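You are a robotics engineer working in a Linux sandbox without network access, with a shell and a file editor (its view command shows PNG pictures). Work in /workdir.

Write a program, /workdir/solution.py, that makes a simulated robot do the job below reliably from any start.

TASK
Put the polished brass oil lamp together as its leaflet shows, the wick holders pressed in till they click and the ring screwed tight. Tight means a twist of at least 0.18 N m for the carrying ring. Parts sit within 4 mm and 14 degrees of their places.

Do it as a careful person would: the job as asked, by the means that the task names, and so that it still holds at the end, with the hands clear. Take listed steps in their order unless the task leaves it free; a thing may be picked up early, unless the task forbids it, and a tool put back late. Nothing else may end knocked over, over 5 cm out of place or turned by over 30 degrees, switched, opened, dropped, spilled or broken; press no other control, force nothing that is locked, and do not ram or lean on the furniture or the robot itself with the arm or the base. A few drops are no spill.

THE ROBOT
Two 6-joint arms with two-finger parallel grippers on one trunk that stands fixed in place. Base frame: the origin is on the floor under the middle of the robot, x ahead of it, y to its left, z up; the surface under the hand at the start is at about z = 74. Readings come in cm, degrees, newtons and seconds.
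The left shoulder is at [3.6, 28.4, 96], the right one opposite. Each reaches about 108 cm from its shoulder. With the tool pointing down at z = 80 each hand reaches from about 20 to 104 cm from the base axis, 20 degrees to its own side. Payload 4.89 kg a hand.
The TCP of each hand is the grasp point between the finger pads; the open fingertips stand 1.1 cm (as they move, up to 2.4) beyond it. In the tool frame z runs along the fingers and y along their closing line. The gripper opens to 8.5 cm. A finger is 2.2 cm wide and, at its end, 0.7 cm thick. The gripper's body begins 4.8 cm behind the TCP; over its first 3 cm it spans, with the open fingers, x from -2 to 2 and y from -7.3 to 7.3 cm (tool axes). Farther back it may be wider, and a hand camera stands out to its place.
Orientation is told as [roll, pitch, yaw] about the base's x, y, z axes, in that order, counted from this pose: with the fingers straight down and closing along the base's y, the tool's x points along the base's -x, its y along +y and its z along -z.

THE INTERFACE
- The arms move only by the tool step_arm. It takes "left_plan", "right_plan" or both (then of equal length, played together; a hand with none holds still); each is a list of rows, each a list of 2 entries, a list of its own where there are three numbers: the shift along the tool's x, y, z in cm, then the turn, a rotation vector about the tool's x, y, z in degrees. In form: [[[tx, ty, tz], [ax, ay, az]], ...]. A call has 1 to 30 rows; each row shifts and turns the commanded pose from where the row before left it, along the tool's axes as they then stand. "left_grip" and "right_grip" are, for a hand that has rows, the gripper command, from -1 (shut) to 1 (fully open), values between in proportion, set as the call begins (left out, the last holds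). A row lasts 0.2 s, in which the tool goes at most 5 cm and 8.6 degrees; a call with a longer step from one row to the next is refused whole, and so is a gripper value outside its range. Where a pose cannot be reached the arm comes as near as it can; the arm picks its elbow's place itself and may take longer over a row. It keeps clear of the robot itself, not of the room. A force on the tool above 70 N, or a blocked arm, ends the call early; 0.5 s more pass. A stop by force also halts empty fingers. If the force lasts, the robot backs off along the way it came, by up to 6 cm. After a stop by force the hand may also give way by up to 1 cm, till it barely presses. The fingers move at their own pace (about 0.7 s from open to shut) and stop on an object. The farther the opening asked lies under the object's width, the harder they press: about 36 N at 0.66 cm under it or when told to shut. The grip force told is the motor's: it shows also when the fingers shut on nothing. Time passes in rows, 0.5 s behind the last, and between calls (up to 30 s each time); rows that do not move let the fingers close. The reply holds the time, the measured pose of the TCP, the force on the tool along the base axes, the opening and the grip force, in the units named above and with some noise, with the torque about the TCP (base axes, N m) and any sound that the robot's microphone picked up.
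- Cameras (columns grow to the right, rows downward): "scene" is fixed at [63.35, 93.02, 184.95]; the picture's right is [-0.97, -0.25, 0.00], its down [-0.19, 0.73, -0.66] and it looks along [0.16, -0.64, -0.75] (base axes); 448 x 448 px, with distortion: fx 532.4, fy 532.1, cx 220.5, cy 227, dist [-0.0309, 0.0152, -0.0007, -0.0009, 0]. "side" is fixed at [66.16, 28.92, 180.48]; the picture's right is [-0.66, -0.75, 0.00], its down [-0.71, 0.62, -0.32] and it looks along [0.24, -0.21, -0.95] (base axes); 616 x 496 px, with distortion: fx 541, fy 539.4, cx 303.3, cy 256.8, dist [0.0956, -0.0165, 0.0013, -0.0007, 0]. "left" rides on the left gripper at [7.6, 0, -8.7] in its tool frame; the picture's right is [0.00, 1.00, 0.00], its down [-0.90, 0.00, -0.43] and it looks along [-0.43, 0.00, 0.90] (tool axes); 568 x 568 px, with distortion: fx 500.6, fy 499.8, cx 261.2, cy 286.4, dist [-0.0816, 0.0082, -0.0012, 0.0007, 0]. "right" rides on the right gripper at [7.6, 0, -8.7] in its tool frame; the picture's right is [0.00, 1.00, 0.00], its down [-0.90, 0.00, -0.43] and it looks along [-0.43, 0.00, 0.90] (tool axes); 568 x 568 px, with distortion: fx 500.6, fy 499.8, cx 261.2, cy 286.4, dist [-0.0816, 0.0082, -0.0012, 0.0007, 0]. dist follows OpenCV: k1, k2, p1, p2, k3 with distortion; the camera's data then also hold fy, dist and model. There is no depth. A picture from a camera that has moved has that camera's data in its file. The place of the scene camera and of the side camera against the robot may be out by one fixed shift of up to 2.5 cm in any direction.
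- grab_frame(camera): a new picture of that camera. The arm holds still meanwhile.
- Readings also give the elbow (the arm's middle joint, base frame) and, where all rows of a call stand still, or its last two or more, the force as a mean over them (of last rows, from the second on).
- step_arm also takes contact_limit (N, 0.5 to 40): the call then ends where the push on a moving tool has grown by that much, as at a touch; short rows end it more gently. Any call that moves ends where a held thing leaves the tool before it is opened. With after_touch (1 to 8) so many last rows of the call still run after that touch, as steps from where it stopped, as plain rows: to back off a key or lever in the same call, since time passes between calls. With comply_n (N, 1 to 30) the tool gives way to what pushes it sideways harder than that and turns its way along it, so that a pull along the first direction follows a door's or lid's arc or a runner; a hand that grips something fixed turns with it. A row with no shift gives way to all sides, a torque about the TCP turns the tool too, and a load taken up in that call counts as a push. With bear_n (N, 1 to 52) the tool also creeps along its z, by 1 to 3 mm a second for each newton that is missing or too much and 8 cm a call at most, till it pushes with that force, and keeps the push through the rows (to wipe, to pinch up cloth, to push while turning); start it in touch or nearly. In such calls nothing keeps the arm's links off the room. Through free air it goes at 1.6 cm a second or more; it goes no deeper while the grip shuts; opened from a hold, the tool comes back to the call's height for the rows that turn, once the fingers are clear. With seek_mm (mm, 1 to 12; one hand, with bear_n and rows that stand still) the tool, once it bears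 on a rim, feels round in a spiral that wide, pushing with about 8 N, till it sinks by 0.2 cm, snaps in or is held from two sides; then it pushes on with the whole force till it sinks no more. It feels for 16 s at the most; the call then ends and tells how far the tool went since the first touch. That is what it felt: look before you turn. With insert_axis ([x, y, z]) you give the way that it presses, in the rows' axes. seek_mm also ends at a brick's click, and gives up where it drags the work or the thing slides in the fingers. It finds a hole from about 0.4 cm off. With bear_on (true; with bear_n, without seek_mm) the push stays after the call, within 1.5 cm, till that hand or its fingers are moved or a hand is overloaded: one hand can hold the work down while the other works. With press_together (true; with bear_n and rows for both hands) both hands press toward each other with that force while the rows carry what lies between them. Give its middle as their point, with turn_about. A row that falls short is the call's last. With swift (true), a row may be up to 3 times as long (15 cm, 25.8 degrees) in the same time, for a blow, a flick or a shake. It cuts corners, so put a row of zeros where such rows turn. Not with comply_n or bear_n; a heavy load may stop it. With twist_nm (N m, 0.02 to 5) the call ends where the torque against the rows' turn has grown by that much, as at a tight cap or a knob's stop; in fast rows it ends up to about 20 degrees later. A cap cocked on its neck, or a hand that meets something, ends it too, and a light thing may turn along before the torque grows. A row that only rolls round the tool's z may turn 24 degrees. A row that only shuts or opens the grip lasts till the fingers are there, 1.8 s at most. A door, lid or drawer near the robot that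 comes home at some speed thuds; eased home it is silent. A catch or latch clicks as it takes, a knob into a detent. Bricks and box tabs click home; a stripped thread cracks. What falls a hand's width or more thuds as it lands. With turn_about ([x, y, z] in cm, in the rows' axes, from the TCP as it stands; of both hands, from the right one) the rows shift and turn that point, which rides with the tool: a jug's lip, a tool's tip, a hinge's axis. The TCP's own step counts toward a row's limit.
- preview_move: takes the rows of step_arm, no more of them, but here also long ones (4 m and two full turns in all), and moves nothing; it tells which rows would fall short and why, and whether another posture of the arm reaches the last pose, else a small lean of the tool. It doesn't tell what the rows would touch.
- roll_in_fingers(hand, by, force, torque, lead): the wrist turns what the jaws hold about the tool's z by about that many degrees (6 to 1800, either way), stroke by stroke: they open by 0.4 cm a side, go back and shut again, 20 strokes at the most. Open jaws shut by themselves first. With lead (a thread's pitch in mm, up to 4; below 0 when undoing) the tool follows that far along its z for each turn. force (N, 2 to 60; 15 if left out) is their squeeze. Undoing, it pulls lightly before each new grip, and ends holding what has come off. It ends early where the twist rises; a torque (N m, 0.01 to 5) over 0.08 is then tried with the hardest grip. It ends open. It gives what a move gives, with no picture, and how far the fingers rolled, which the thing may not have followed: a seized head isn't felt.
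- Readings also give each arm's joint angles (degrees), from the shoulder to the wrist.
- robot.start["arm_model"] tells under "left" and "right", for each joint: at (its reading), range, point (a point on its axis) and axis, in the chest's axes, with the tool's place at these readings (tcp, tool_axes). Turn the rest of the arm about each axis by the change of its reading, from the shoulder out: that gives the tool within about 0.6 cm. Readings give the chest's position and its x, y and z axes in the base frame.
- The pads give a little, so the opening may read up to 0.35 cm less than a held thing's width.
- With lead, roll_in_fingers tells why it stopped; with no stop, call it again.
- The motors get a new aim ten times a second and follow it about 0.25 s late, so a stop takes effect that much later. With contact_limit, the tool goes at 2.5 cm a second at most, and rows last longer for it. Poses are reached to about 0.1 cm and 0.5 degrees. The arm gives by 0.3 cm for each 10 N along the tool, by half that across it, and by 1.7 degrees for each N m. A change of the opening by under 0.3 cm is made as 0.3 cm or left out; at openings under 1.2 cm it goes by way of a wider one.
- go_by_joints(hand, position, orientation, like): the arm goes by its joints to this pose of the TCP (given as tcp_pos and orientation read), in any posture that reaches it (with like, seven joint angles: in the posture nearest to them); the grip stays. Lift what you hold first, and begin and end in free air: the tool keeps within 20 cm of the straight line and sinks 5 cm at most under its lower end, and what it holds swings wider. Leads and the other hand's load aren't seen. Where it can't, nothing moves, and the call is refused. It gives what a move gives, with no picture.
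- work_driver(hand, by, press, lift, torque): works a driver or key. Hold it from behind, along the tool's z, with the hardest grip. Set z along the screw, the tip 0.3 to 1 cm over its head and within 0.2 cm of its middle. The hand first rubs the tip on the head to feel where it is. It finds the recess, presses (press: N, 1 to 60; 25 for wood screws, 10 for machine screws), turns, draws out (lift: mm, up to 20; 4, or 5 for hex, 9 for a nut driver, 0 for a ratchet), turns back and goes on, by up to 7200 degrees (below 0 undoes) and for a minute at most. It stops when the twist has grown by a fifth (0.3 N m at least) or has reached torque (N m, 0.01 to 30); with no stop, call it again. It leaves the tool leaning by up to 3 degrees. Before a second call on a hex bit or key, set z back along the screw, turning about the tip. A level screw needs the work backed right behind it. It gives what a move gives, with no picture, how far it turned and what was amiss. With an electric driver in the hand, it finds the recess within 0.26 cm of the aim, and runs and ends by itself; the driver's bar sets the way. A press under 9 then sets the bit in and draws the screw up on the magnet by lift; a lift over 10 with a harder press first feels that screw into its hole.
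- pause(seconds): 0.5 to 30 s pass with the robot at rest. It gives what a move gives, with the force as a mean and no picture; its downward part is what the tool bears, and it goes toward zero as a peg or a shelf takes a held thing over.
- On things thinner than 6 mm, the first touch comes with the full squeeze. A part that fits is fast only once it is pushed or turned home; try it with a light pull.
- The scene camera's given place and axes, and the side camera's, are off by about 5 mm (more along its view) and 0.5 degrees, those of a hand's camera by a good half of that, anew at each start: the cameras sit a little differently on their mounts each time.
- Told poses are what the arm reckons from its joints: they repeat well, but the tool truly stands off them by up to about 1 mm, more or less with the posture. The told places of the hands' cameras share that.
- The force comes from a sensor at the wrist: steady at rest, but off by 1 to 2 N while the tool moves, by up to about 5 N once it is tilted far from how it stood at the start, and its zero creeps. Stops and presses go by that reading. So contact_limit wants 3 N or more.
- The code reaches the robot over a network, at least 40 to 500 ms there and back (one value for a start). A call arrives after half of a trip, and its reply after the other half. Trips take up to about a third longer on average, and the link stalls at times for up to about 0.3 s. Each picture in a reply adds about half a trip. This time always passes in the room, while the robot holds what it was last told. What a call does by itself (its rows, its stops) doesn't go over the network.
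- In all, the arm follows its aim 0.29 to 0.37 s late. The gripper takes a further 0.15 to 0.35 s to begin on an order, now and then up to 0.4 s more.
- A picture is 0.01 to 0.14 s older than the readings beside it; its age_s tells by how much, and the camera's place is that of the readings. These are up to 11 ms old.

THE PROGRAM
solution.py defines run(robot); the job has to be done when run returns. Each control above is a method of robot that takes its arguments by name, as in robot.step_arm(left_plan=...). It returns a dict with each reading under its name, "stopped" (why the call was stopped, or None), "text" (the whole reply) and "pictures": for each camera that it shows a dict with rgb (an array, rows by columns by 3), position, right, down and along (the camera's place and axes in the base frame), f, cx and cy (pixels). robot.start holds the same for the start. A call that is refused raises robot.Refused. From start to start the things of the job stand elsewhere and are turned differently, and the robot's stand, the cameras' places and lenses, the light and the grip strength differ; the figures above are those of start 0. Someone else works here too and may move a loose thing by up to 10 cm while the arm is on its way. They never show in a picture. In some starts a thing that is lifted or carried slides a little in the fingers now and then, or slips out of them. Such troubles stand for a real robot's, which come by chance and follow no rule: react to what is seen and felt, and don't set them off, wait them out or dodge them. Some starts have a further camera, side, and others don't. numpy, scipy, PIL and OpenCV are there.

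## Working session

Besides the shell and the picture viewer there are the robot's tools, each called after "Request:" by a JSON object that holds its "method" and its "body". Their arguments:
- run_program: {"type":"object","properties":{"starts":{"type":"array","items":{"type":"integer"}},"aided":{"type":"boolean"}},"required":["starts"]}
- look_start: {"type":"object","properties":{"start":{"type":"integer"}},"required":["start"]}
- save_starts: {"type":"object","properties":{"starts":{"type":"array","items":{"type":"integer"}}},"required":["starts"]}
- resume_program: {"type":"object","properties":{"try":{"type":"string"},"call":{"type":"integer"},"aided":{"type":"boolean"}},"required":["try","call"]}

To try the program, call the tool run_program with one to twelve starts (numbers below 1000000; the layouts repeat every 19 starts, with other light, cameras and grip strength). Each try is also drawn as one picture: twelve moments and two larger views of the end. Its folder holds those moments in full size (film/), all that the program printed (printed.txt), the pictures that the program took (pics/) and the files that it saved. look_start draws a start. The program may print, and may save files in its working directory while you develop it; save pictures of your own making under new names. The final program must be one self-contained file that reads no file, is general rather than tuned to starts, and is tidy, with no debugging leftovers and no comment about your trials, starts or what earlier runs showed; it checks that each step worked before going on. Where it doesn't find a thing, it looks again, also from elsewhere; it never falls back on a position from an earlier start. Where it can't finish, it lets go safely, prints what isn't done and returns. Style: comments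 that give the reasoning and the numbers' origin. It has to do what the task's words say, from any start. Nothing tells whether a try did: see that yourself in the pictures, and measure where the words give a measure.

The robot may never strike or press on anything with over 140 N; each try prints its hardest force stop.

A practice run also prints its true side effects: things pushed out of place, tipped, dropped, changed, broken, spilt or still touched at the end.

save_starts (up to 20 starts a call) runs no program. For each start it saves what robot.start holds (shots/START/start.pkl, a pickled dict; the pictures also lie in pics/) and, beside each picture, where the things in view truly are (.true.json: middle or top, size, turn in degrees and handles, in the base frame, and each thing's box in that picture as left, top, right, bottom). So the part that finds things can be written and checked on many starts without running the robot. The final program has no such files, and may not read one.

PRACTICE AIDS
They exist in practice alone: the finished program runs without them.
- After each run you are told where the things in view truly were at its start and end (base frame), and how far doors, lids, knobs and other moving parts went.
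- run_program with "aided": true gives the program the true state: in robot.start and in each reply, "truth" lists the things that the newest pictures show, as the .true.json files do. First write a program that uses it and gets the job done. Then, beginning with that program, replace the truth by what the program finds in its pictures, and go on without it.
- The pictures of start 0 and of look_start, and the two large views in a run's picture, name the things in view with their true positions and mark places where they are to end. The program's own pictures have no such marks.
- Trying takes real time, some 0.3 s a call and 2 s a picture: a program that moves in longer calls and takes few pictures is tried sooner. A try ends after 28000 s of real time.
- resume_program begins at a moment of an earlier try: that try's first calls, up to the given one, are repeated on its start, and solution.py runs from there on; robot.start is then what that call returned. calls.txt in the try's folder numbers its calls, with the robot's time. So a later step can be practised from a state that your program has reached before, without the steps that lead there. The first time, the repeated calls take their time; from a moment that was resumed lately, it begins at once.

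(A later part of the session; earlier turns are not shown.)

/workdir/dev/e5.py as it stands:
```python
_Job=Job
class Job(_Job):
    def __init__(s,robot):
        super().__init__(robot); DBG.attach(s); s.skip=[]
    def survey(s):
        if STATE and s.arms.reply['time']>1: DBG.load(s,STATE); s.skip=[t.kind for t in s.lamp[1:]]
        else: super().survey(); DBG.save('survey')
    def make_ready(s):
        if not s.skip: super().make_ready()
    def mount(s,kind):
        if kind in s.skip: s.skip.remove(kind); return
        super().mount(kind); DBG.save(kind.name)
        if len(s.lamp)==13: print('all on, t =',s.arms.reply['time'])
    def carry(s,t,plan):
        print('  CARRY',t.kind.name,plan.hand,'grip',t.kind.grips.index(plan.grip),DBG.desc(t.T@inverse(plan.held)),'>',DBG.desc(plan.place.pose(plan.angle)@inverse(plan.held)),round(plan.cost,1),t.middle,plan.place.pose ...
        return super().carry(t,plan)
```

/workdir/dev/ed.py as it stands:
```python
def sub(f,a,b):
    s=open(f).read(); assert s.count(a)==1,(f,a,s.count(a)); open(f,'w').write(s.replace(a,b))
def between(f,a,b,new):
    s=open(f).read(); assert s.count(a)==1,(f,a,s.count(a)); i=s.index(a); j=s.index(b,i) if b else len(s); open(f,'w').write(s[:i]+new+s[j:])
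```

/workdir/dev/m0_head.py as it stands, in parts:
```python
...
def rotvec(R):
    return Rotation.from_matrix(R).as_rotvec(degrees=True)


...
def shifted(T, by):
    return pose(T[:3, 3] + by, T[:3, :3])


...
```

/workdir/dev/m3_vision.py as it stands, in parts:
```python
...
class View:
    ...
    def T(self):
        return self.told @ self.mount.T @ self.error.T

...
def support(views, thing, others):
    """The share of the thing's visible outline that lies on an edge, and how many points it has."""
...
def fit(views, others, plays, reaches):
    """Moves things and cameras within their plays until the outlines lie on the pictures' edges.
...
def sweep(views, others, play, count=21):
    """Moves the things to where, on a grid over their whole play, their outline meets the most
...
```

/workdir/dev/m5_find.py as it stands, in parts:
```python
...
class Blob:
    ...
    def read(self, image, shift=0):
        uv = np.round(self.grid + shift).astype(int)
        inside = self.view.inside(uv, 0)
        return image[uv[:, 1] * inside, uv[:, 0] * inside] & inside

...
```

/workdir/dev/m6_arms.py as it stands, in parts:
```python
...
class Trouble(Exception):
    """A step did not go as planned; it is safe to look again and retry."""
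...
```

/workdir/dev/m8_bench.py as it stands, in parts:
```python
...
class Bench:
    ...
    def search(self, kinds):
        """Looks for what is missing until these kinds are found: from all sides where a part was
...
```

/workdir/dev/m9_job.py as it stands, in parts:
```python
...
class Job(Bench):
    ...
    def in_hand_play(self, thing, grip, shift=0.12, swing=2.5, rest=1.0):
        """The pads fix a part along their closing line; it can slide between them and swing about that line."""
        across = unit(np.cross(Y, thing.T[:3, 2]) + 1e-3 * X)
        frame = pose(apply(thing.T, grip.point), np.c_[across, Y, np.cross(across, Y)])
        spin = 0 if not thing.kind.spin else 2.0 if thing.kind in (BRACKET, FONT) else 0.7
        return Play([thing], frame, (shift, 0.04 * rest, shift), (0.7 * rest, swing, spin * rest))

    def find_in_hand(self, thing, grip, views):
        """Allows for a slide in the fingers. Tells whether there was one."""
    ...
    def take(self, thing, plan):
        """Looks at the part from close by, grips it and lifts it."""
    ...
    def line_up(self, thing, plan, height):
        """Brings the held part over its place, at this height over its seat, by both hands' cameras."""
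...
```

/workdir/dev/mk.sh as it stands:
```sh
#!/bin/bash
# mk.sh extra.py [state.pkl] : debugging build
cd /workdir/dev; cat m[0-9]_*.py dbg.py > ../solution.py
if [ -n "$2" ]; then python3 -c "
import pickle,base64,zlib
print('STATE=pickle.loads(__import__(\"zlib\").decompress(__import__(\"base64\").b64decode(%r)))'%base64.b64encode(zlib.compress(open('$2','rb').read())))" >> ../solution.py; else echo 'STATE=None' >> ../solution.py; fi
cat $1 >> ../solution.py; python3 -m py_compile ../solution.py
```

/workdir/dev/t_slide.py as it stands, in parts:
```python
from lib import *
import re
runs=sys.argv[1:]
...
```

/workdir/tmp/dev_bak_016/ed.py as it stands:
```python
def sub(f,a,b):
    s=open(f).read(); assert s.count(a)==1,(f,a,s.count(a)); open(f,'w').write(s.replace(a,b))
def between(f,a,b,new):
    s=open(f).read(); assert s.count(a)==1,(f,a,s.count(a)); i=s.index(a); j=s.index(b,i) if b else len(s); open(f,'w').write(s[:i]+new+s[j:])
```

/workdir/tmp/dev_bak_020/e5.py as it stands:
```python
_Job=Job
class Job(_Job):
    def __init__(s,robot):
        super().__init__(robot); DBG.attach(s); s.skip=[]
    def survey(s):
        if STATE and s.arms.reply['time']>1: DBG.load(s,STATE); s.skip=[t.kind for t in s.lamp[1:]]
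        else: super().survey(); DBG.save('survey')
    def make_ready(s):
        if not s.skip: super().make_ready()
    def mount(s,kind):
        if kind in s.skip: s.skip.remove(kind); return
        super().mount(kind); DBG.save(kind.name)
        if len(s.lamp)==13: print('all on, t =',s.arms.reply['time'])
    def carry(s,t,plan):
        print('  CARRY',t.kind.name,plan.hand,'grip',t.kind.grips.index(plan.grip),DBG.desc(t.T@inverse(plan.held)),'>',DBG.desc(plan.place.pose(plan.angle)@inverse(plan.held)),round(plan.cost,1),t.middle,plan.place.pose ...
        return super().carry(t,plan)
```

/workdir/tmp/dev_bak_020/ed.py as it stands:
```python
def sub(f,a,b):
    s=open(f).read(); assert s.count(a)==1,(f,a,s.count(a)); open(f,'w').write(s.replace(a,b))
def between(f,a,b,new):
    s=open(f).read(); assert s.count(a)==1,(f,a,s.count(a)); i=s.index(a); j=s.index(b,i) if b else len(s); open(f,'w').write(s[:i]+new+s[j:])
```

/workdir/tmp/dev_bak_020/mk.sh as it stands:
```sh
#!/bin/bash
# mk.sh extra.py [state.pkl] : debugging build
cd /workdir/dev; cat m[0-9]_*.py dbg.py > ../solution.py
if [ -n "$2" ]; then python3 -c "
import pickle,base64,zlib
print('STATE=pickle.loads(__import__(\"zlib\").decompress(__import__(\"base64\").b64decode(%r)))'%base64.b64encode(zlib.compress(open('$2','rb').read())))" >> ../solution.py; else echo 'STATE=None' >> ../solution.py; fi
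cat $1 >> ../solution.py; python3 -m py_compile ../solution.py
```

```bash
cd /workdir/dev; sed -i 's/^import re$/import re,time as _time/' t_slide.py
(python3 t_slide.py 020_start121 019_start116 019_start121 019_start125 019_start118 016_start107 016_start114 020_start110 020_start127 020_start116 > /tmp/a.txt 2>&1 &
python3 t_slide.py 016_start101 016_start103 020_start117 020_start119 020_start120 020_start122 019_start111 019_start112 019_start113 019_start115 > /tmp/b.txt 2>&1; wait); cat /tmp/a.txt /tmp/b.txt
```

```text
  swept 1.8 [1.97 0.18 2.31] [-0.66  0.11  0.55] 0.04 208 0.9 223
020_start121 47 baluster True 3.04 -> 0.15 [  0.04 208.  ] [  0.9 223. ] 0.44
  swept 1.8 [1.98 0.14 2.3 ] [-0.57  1.01  0.48] 0.13 204 0.87 214
020_start121 52 baluster True 3.04 -> 0.1 [  0.13 204.  ] [  0.87 214.  ] 0.38
  swept 1.8 [2.04 0.07 2.14] [ 0.19  1.15 -0.16] 0.09 182 0.86 216
020_start121 62 baluster True 2.99 -> 0.11 [  0.09 182.  ] [  0.86 216.  ] 0.37
  swept 1.8 [1.98 0.09 2.11] [ 0.    0.51 -0.  ] 0.14 184 0.84 216
020_start121 71 baluster True 2.86 -> 0.15 [  0.14 184.  ] [  0.84 216.  ] 0.33
020_start121 36 held looks
  swept 0 [-1.92  0.02  1.5 ] [ -0.11 -30.07   0.  ] 0.39 176 0.65 165
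019_start116 544 lamp shade True 2.44 -> 1.64 [  0.39 176.  ] [  0.65 165.  ] 0.26
  swept 0 [-1.4  -0.    0.98] [-0.11 -5.75 -0.25] 0.55 157 0.68 126
  swept 1.8 [2.54 0.05 1.93] [-0.79 29.56 -0.19] 0.55 157 0.76 109
  swept 3.6 [2.59 0.06 1.57] [-0.81 29.28 -0.17] 0.55 157 0.79 112
019_start116 553 lamp shade True 1.59 -> 0.98 [  0.55 157.  ] [  0.79 112.  ] 0.4
  swept 0 [0.11 0.01 0.39] [ 0.03 -0.1   0.13] 0.52 105 0.68 101
019_start116 599 lamp shade True 0.44 -> 0.08 [  0.52 105.  ] [  0.68 101.  ] 0.29
019_start116 45 held looks
  swept 0 [ 0.65 -0.    0.  ] [ 0.11  2.78 -0.01] 0.56 78 0.82 89
019_start121 441 lamp shade True 0.75 -> 0.64 [ 0.56 78.  ] [ 0.82 89.  ] 0.23
  swept 0 [ 0.82  0.01 -0.84] [-0.04  5.6  -0.05] 0.65 74 0.89 81
019_start121 444 lamp shade True 0.18 -> 0.75 [ 0.65 74.  ] [ 0.89 81.  ] 0.23
  swept 0 [ 0.05 -0.01  0.61] [ 0.05 -2.1   0.06] 0.75 135 0.89 128
019_start121 633 lamp shade True 0.64 -> 0.13 [  0.75 135.  ] [  0.89 128.  ] 0.35
019_start121 673 lamp shade False 0.56 -> 0.56 [ 0.78 88.  ] [ 0.78 88.  ] 0.26
  swept 0 [-0.68 -0.02  2.25] [ -0.03 -11.97  -0.14] 0.62 143 0.74 170
  swept 1.8 [-0.71 -0.02  2.43] [  0.03 -11.36  -0.14] 0.62 143 0.79 109
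019_start121 870 lamp shade True 1.72 -> 0.11 [  0.62 143.  ] [  0.79 109.  ] 0.36
019_start121 952 lamp shade False 0.49 -> 0.49 [ 0.76 80.  ] [ 0.76 80.  ] 0.26
  swept 0 [ 1.24 -0.01 -0.21] [ 0.24 12.1  -0.11] 0.56 77 0.75 79
019_start121 1009 lamp shade True 0.4 -> 0.45 [ 0.56 77.  ] [ 0.75 79.  ] 0.31
019_start121 1027 lamp shade False 1.08 -> 1.08 [  0.65 104.  ] [  0.65 104.  ] 0.4
019_start121 83 held looks
  swept 0 [0.21 0.02 0.23] [ 1.17 -0.07  1.59] 0.15 841 0.8 876
019_start125 156 oil font True 0.32 -> 0.13 [  0.15 841.  ] [  0.8 876. ] 1.02
  swept 0 [ 0.65 -0.    0.19] [-0.02  6.79 -0.07] 0.64 121 0.81 108
019_start125 513 lamp shade True 0.6 -> 0.17 [  0.64 121.  ] [  0.81 108.  ] 0.38
019_start125 34 held looks
  swept 0 [0.09 0.01 0.53] [-0.07  0.1   0.06] 0.52 146 0.68 134
019_start118 419 lamp shade True 0.52 -> 0.09 [  0.52 146.  ] [  0.68 134.  ] 0.45
  swept 0 [-0.03  0.    0.5 ] [-0.01  0.05  0.02] 0.6 153 0.71 144
019_start118 440 lamp shade True 0.44 -> 0.16 [  0.6 153. ] [  0.71 144.  ] 0.38
019_start118 29 held looks
016_start107 27 held looks
016_start114 30 held looks
  swept 0 [-0.28  0.01  0.14] [-0.14 -2.19 -0.01] 0.74 163 0.88 146
020_start110 148 font lid True 0.17 -> 0.27 [  0.74 163.  ] [  0.88 146.  ] 0.48
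020_start110 32 held looks
020_start127 28 held looks
  swept 0 [0.2  0.   0.13] [-0.02 -0.19  0.07] 0.57 104 0.76 104
020_start116 488 lamp shade True 0.55 -> 0.36 [  0.57 104.  ] [  0.76 104.  ] 0.35
020_start116 30 held looks
  swept 1.8 [0.13 0.01 0.77] [0.09 6.05 0.34] 0.55 140 0.68 125
016_start101 467 lamp shade True 0.67 -> 0.45 [  0.55 140.  ] [  0.68 125.  ] 0.38
016_start101 30 held looks
  swept 0 [-0.19  0.    0.  ] [0.02 5.63 0.01] 0.6 47 0.74 46
016_start103 59 wick holder True 0.24 -> 0.15 [ 0.6 47. ] [ 0.74 46.  ] 0.2
  swept 1.8 [-0.49  0.04  0.8 ] [ 0.02 -0.07  0.11] 0.31 61 0.42 60
016_start103 308 wick holder True 0.15 -> 0.95 [ 0.31 61.  ] [ 0.42 60.  ] 0.14
016_start103 31 held looks
020_start117 28 held looks
020_start119 28 held looks
  swept 0 [0.2  0.01 0.26] [-0.21  0.85  0.13] 0.11 382 0.97 393
020_start120 77 drip pan True 0.31 -> 0.06 [  0.11 382.  ] [  0.97 393.  ] 0.48
  swept 0 [ 0.14 -0.    0.22] [-0.98 -0.1  -2.27] 0.09 822 0.76 833
020_start120 145 oil font True 0.26 -> 0.02 [  0.09 822.  ] [  0.76 833.  ] 1.07
  swept 1.8 [0.13 0.02 0.8 ] [-0.14  8.03  0.  ] 0.59 94 0.7 70
020_start120 487 lamp shade True 0.55 -> 0.65 [ 0.59 94.  ] [ 0.7 70. ] 0.29
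020_start120 32 held looks
  swept 0 [0.3 0.  0.1] [-1.64  0.12 -3.26] 0.12 856 0.72 891
020_start122 131 oil font True 0.36 -> 0.11 [  0.12 856.  ] [  0.72 891.  ] 1.01
020_start122 33 held looks
019_start111 26 held looks
  swept 0 [ 0.14 -0.01  0.17] [ 1.27 -0.21  1.8 ] 0.09 850 0.78 863
019_start112 142 oil font True 0.28 -> 0.17 [  0.09 850.  ] [  0.78 863.  ] 1.08
019_start112 33 held looks
019_start113 28 held looks
  swept 1.8 [-0.35 -0.02  0.84] [-0.14 -5.19 -0.08] 0.8 104 0.92 98
019_start115 431 lamp shade True 0.05 -> 0.62 [  0.8 104. ] [ 0.92 98.  ] 0.27
019_start115 28 held looks
```

```bash
cd /workdir/dev; python3 - <<'EOF'
from ed import *
between('m9_job.py','    def find_in_hand(self','    def take(self','''    def find_in_hand(self, thing, grip, views):
        """Allows for a slide in the fingers. Tells whether there was one."""
        before, (share, count) = thing.T, support(views, thing, self.things)
        best, down = (share, before), -views[0].tools[thing.hand][2, :3] * (1, 0, 1)
        # A sweep covers 1.2 cm each way. A part may slide on down until its top catches, but that is rare and needs more proof.
        for drop, proof in ((0, 0.1), (1.8, 0.3), (3.6, 0.3)):
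            thing.T = shifted(before, drop * down)
            if share + proof < 1 and (sweep(views, self.things, self.in_hand_play(thing, grip, 1.2, 30, 0)) > 0.05 or drop):
                fit(views, self.things, [self.in_hand_play(thing, grip)], (5, 3, 2))
                new_share, new_count = support(views, thing, self.things)
                if new_share > max(best[0], share + proof) and new_count > 0.5 * count:
                    best = (new_share, thing.T)
                    print('  swept', drop, (thing.T - before)[:3, 3], rotvec(thing.T[:3, :3] @ before[:3, :3].T), round(share, 2), count, round(new_share, 2), new_count)
        thing.T = best[1]
        if best[0] < 0.25 and count >= 20:
            raise Trouble('it is not seen in the fingers')
        return thing.T is not before

''')
EOF
python3 t_slide.py 020_start121 016_start103 019_start115 | cut -c1-200; cd ..; grep -n "find_lamp\|OFF lamp foot\|felt" runs/020_*/log.txt | cut -c1-220 | head -60
```

```text
  swept 1.8 [1.97 0.18 2.31] [-0.66  0.11  0.55] 0.04 208 0.9 223
020_start121 47 baluster True 3.04 -> 0.15 [  0.04 208.  ] [  0.9 223. ] 0.44
  swept 1.8 [1.98 0.14 2.3 ] [-0.57  1.01  0.48] 0.13 204 0.87 214
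020_start121 52 baluster True 3.04 -> 0.1 [  0.13 204.  ] [  0.87 214.  ] 0.34
  swept 1.8 [2.04 0.07 2.14] [ 0.19  1.15 -0.16] 0.09 182 0.86 216
020_start121 62 baluster True 2.99 -> 0.11 [  0.09 182.  ] [  0.86 216.  ] 0.32
  swept 1.8 [1.98 0.09 2.11] [ 0.    0.51 -0.  ] 0.14 184 0.84 216
020_start121 71 baluster True 2.86 -> 0.15 [  0.14 184.  ] [  0.84 216.  ] 0.32
020_start121 36 held looks
  swept 0 [-0.19  0.    0.  ] [0.02 5.63 0.01] 0.6 47 0.74 46
016_start103 59 wick holder True 0.24 -> 0.15 [ 0.6 47. ] [ 0.74 46.  ] 0.19
016_start103 31 held looks
019_start115 28 held looks
runs/020_start116/log.txt:124:#   find_lamp False 0.48 0.47 [0.47 0.46] [-0.11  0.05  0.  ] [ 0.   -0.    1.89]
runs/020_start116/log.txt:388:#   find_lamp False 0.53 0.42 [0.88 0.85] [ 0.11 -0.03  0.  ] [-0.    0.   -0.39]
runs/020_start116/log.txt:462:#   find_lamp False 0.78 0.51 [0.78 0.52] [0. 0. 0.] [ 0.    0.   -0.01]
runs/020_start116/log.txt:515:#   find_lamp False 0.81 0.45 [0.81 0.44] [-0. -0.  0.] [-0.   -0.   -0.01]
runs/020_start116/log.txt:573:#   find_lamp False 0.84 0.4 [0.84 0.4 ] [0. 0. 0.] [0.   0.   0.03]
runs/020_start116/log.txt:612:#   find_lamp False 0.66 0.35 [0.84 0.79] [-0.06  0.    0.  ] [-0.   -0.   -0.35]
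runs/020_start116/log.txt:643:#   find_lamp False 0.74 0.3 [0.76 0.38] [-0.03 -0.03  0.  ] [ 0.  -0.   0.3]
runs/020_start117/log.txt:131:#   find_lamp False 0.74 0.34 [0.74 0.37] [-0.  0.  0.] [0.   0.   0.33]
runs/020_start117/log.txt:357:#   find_lamp False 0.45 0.21 [0.88 0.82] [ 0.05 -0.1   0.  ] [-0.   -0.   -0.45]
runs/020_start117/log.txt:624:#   find_lamp False 0.8 0.46 [0.79 0.45] [0.   0.01 0.  ] [ 0.   -0.    0.24]
runs/020_start119/log.txt:150:#   find_lamp False 0.78 0.45 [0.82 0.63] [ 0.03 -0.04  0.  ] [ 0.    0.   -0.14]
runs/020_start119/log.txt:399:#   find_lamp False 0.78 0.51 [0.78 0.5 ] [ 0. -0.  0.] [-0. -0.  0.]
runs/020_start119/log.txt:408:#   felt [0.36 0.19 0.13] None
runs/020_start119/log.txt:411:310 picture left OFF baluster [-0.46 -0.34  0.05] tilt +0 true [81.5, 10.3, 78.9] t0 y0.0 OFF drip pan [-0.25 -0.43  0.05] tilt +0 true [81.3, 10.4, 82.1] t0 y29.0 OFF shade bracket [-0.25 -
runs/020_start119/log.txt:412:#   find_lamp False 0.28 0.17 [0.81 0.65] [0.38 0.39 0.  ] [ 0.   -0.   -2.62]
runs/020_start119/log.txt:542:#   find_lamp False 0.72 0.55 [0.7  0.49] [ 0.04 -0.    0.  ] [ 0.   -0.   -0.05]
runs/020_start120/log.txt:400:#   find_lamp False 0.61 0.5 [0.89 0.87] [ 0.07 -0.06  0.  ] [-0.    0.   -0.37]
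runs/020_start121/log.txt:454:#   find_lamp False 0.48 0.28 [0.86 0.82] [ 0.05 -0.11  0.  ] [-0.   -0.   -0.37]
runs/020_start121/log.txt:580:#   find_lamp False 0.66 0.51 [0.69 0.62] [-0.08 -0.19  0.  ] [-0.   -0.   -0.16]
runs/020_start121/log.txt:680:#   find_lamp False 0.7 0.54 [0.68 0.59] [-0.12  0.03  0.  ] [0.   0.   0.44]
runs/020_start122/log.txt:372:#   find_lamp False 0.6 0.34 [0.88 0.84] [ 0.03 -0.09  0.  ] [-0.    0.   -0.35]
runs/020_start122/log.txt:475:#   find_lamp False 0.72 0.54 [0.76 0.67] [-0.02 -0.08  0.  ] [-0.    0.   -0.17]
runs/020_start127/log.txt:475:#   find_lamp False 0.6 0.46 [0.63 0.51] [-0.04  0.1   0.  ] [-0.    0.   -1.41]
```

```bash
cd /workdir; sed -n 388,432p runs/020_start119/log.txt | cut -c1-330
```

```text
293 666.7 L 1 {'grip': -1.0} [61.03, -6.86, 76.79] h136 l-8 F [-0.12, 0.24, 0.5] [0.02, 0.0, 0.03] 1.48  
294 667.7 L 1  [61.03, -6.86, 76.79] h136 l-8 F [-0.13, 0.24, 0.45] [-0.01, 0.03, 0.03] 1.48  
295 669.6 L 5  [61.04, -6.87, 81.74] h136 l-8 F [-0.2, -0.3, -0.2] [0.07, -0.01, 0.02] 1.48  
296 picture left HELD wick holder [ 0.04 -0.04  0.02] tilt +0
#   held 1.48 [0.04 0.05 0.02] [ 0.51  0.07 -0.  ] (0.8627450980392157, 102)
297 677.0 L 30  [84.27, 5.1, 104.46] h1 l53 F [0.3, -0.8, -0.4] [0.11, 0.0, 0.11] 1.48  
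298 680.9 L 15  [83.57, 15.24, 92.18] h-46 l82 F [0.7, -0.9, -0.6] [0.07, 0.0, 0.11] 1.48  
299 682.3 L 3  [83.6, 15.44, 90.98] h-46 l82 F [0.6, -0.6, -0.6] [0.06, 0.01, 0.09] 1.48  
300 688.5 R 26  [68.08, 9.53, 96.49] h15 l49 F [1.0, -2.5, -1.2] [0.31, -0.05, 0.3] 8.47  
301 picture right HELD wick holder [-0.    0.05 -0.01] tilt -1
302 picture left
#   find_lamp False 0.78 0.51 [0.78 0.5 ] [ 0. -0.  0.] [-0. -0.  0.]
#   lined [ 0.06 -0.07 -0.01] [ 0.03  0.19 -0.39] [array([ 0.3,  1.5,  0.4,  0.3, -0. ,  0. ]), array([-0.5,  0.7,  0.7,  0.3,  0.1, -0.2])] [array([  0.8, 100. ]), array([  0.77, 241.  ]), array([ 0.87, 15.  ]), array([  0.91, 239.  ])]
303 692.5 L 4  [83.65, 15.28, 91.05] h-46 l82 F [0.4, -0.4, -0.5] [0.06, 0.02, 0.09] 1.48  
304 694.2 L 4  [83.71, 15.32, 91.04] h-46 l83 F [0.5, -0.6, -0.5] [0.07, 0.02, 0.09] 1.48  
305 697.0 L 19 {'contact_limit': 6} [83.69, 15.34, 90.39] h-46 l83 F [0.8, -0.5, 0.5] [0.08, 0.02, 0.08] 1.48 stopped in row 11 (left hand): TOUCH 
#   lowered [0.02 0.01 0.77] [0.3 0.1 1. ]
306 699.0 L 12 {'contact_limit': 11} [83.65, 15.36, 90.37] h-46 l82 F [0.5, -0.4, 0.1] [0.08, 0.03, 0.08] 1.48 stopped in row 7 (left hand): TOUCH 
#   lowered [-0.02  0.03  0.75] [0.  0.2 0.6]
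307 717.5 L 2 {'bear_n': 7, 'seek_mm': 4, 'insert_axis': [0.9912155402515417, 0.005077033059795011, 0.13215890624227355]} [84.03, 15.52, 89.75] h-45 l83 F [0.22, 0.98, 5.53] [0.19, -0.27, 0.39] 1.48  ['the left tool went since the first touch: [0.42, 0.13, 0.01]']
#   felt [0.36 0.19 0.13] None
308 719.9 L 1 {'grip': -0.13} [84.08, 15.59, 89.72] h-45 l83 F [0.45, -0.12, -0.27] [0.08, 0.04, 0.04] 3.69  
309 721.0 L 1  [83.67, 14.97, 90.88] h-46 l83 F [0.5, -0.6, 0.1] [0.11, 0.05, 0.07] 3.69  
310 picture left OFF baluster [-0.46 -0.34  0.05] tilt +0 true [81.5, 10.3, 78.9] t0 y0.0 OFF drip pan [-0.25 -0.43  0.05] tilt +0 true [81.3, 10.4, 82.1] t0 y29.0 OFF shade bracket [-0.25 -0.33  0.05] tilt +0 true [81.3, 10.3, 83.7] t0 y87.0 OFF oil font [-0.23 -0.39  0.06] tilt +0 true [81.3, 10.4, 86.2] t0 y-4.0 OFF font lid 
#   find_lamp False 0.28 0.17 [0.81 0.65] [0.38 0.39 0.  ] [ 0.   -0.   -2.62]
311 722.8 L 1  [84.83, 15.03, 91.53] h-46 l78 F [0.3, -0.8, -0.1] [0.08, 0.03, 0.11] 3.69  
312 724.1 L 1 {'grip': -0.44} [84.84, 15.04, 91.51] h-46 l78 F [0.45, -0.73, -0.44] [0.03, -0.03, 0.11] 2.36  
313 725.3 L 2  [84.76, 15.04, 91.01] h-46 l78 F [0.5, -0.6, 0.0] [0.1, 0.04, 0.09] 2.36  
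314 727.0 L 1 {'grip': -1.0} [84.76, 15.04, 91.0] h-46 l78 F [0.4, -0.51, -0.03] [0.11, 0.04, 0.11] 0.57  
315 728.0 L 1  [84.76, 15.04, 91.0] h-46 l78 F [0.48, -0.48, -0.04] [0.12, 0.05, 0.1] 0.57  
#   press [-0.05 -0.04  0.36] [-0.02  0.12 -0.04] 0.57 
316 729.7 L 4  [84.75, 15.04, 90.98] h-46 l78 F [0.47, -0.48, 3.74] [0.1, 0.02, 0.1] 0.57  
#   press [-0.06 -0.04  0.34] [-0.03  0.12  3.74] 0.57 
317 731.4 L 4  [84.73, 15.05, 90.96] h-46 l79 F [0.67, -0.56, 10.45] [0.0, -0.08, 0.1] 0.57  
#   press [-0.08 -0.03  0.32] [ 0.17  0.04 10.45] 0.57 
318 733.0 L 4  [84.76, 15.06, 90.94] h-46 l79 F [-0.35, -0.7, 14.77] [-0.06, -0.09, 0.09] 0.57  
#   press [-0.05 -0.02  0.3 ] [-0.85 -0.1  14.77] 0.57 
319 734.7 L 4  [84.76, 15.03, 90.83] h-46 l79 F [1.88, -0.37, 19.7] [-0.05, -0.11, 0.1] 0.57  ['heard: snap']
#   press [-0.05 -0.05  0.19] [ 1.38  0.23 19.7 ] 0.57 heard: snap
320 736.3 L 4  [84.77, 15.02, 90.84] h-46 l79 F [-1.3, -0.41, 11.3] [-0.05, -0.09, 0.09] 0.57  
#   eased [-0.04 -0.06  0.2 ] [-1.8   0.19 11.3 ]
321 738.0 L 4  [84.77, 15.02, 90.84] h-46 l78 F [0.77, -0.24, 4.7] [0.04, -0.06, 0.12] 0.57  
#   eased [-0.04 -0.06  0.2 ] [0.27 0.36 4.7 ]
322 740.0 L 1 {'grip': -0.44} [84.77, 15.02, 90.84] h-46 l78 F [0.19, -0.13, 0.16] [0.06, 0.01, 0.06] 2.39  
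323 741.3 L 2  [84.77, 15.04, 93.11] h-46 l78 F [0.3, -0.4, -0.3] [0.07, 0.01, 0.07] 2.39  
```

```bash
cd /workdir; python3 - <<'EOF'
import re,glob
for f in sorted(glob.glob('runs/0[12][0-9]_*/log.txt')):
    if int(f.split('/')[-2][:3])<14: continue
    L=open(f).read().splitlines(); kind=None
    for i,l in enumerate(L):
        m=re.match(r'#   CARRY (.*?) (left|right) grip (\d)',l)
        if m: kind=m[1]; src=re.findall(r'\[.*?\]',l)
        if 'left the tool' in l and not l.startswith('#'):
            nxt=next((x for x in L[i:i+40] if 'UNKNOWN '+kind in x),'')
            print(f.split('/')[-2],kind,src,re.search(r'\[.*?\]',l)[0],re.search(r'row \d+',l)[0],'of',l.split()[3],'->',re.findall(r'UNKNOWN '+kind+r' (\[.*?\] t\d+)',nxt))
EOF
```

```text
015_start101 oil font ['[ 72.19 -41.02  75.92]', '[80.93  5.06 84.53]'] [71.67, -40.76, 81.97] row 5 of 5 -> []
015_start105 wick holder ['[ 66.4  -18.96  74.71]', '[90.11 11.2  86.97]'] [67.38, -18.25, 104.53] row 8 of 30 -> []
015_start106 shade bracket ['[101.77  50.72  74.74]', '[86.11  5.07 83.02]'] [101.05, 50.65, 81.78] row 5 of 5 -> ['[101.5, 51.3, 74.7] t0']
015_start106 font lid ['[73.61 29.11 76.14]', '[86.04  5.01 88.06]'] [81.0, 21.31, 101.28] row 10 of 17 -> ['[82.1, 25.4, 76.1] t0']
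015_start107 carrying ring ['[68.   24.   76.74]', '[80.93  5.   92.26]'] [80.97, 5.02, 96.47] row 4 of 4 -> []
015_start107 carrying ring ['[81.    5.   94.91]', '[81.    5.   92.23]'] [80.7, 4.32, 97.11] row 2 of 2 -> []
015_start107 carrying ring ['[81.    5.   94.91]', '[81.    5.   92.23]'] [80.55, 4.59, 97.12] row 4 of 11 -> []
016_start100 carrying ring ['[68.   24.   74.91]', '[68.   24.   74.01]'] [69.65, 24.0, 80.67] row 5 of 5 -> ['[68.4, 24.0, 74.9] t103']
016_start103 wick holder ['[99.58  5.5  74.77]', '[66.45 16.   74.77]'] [98.54, 6.31, 92.79] row 5 of 28 -> []
016_start105 font lid ['[73.82 40.34 76.11]', '[85.88 14.9  88.02]'] [73.93, 40.35, 83.08] row 5 of 5 -> ['[74.1, 40.1, 76.1] t0']
016_start105 font lid ['[73.94 40.14 76.11]', '[85.88 14.9  88.02]'] [74.14, 40.2, 83.07] row 5 of 5 -> ['[74.1, 40.1, 76.1] t0']
019_start110 lamp shade ['[ 85.07 -14.25  78.63]', '[81.03 27.67 83.11]'] [85.97, 5.93, 98.5] row 14 of 25 -> []
019_start111 carrying ring ['[68.   24.   76.69]', '[80.98 10.07 92.22]'] [67.9, 23.99, 83.28] row 5 of 5 -> ['[68.0, 23.9, 76.7] t0']
019_start112 drip pan ['[84.46 44.36 74.92]', '[81.04  5.08 81.21]'] [84.16, 41.4, 100.02] row 8 of 20 -> ['[84.6, 44.3, 74.9] t0']
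019_start112 wick holder ['[ 61.2  -22.11  74.75]', '[84.92  8.96 86.99]'] [60.67, -22.81, 80.85] row 5 of 5 -> []
019_start112 wick holder ['[ 61.08 -21.85  74.77]', '[84.92  8.96 86.99]'] [83.83, -12.51, 101.41] row 19 of 30 -> []
019_start116 shade bracket ['[81.91 49.39 74.7 ]', '[81.1  14.94 83.  ]'] [82.53, 37.39, 99.7] row 11 of 19 -> ['[81.2, 42.8, 74.7] t0']
019_start118 baluster ['[68.03 51.36 76.33]', '[81.01 14.99 76.62]'] [67.38, 51.13, 99.33] row 6 of 20 -> ['[66.9, 50.5, 76.3] t0']
019_start125 shade bracket ['[98.04 45.67 74.69]', '[86.07  5.07 82.99]'] [97.36, 45.53, 81.78] row 5 of 5 -> ['[98.0, 45.9, 74.7] t0']
019_start127 shade bracket ['[101.19  55.04  74.73]', '[84.   40.   74.02]'] [100.91, 55.44, 81.75] row 5 of 5 -> ['[101.1, 54.9, 74.7] t0']
020_start116 shade bracket ['[81.9  49.39 74.71]', '[81.15 14.98 83.01]'] [80.56, 48.99, 98.78] row 7 of 19 -> ['[80.8, 48.8, 74.7] t0']
020_start120 shade bracket ['[91.57 40.75 74.7 ]', '[81.12  4.95 83.  ]'] [91.16, 37.09, 99.17] row 10 of 30 -> ['[92.8, 39.8, 74.7] t0']
020_start120 wick holder ['[ 61.8  -16.67  74.73]', '[85.1   1.   87.01]'] [62.86, -16.08, 94.44] row 5 of 23 -> []
020_start121 carrying ring ['[68.   26.   76.74]', '[81.   10.02 92.22]'] [67.87, 26.03, 83.56] row 5 of 5 -> ['[68.0, 26.1, 76.7] t0']
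020_start121 wick holder ['[67.85  4.48 74.79]', '[85.15 13.82 87.  ]'] [67.18, 5.33, 95.02] row 5 of 30 -> []
020_start127 oil font ['[65.83 13.77 75.85]', '[80.99 14.99 84.42]'] [65.37, 13.93, 81.62] row 5 of 5 -> ['[65.8, 13.7, 75.8] t0']
```

```bash
cd /workdir/dev; ./mk.sh e5.py
```

```text
(no output)
```

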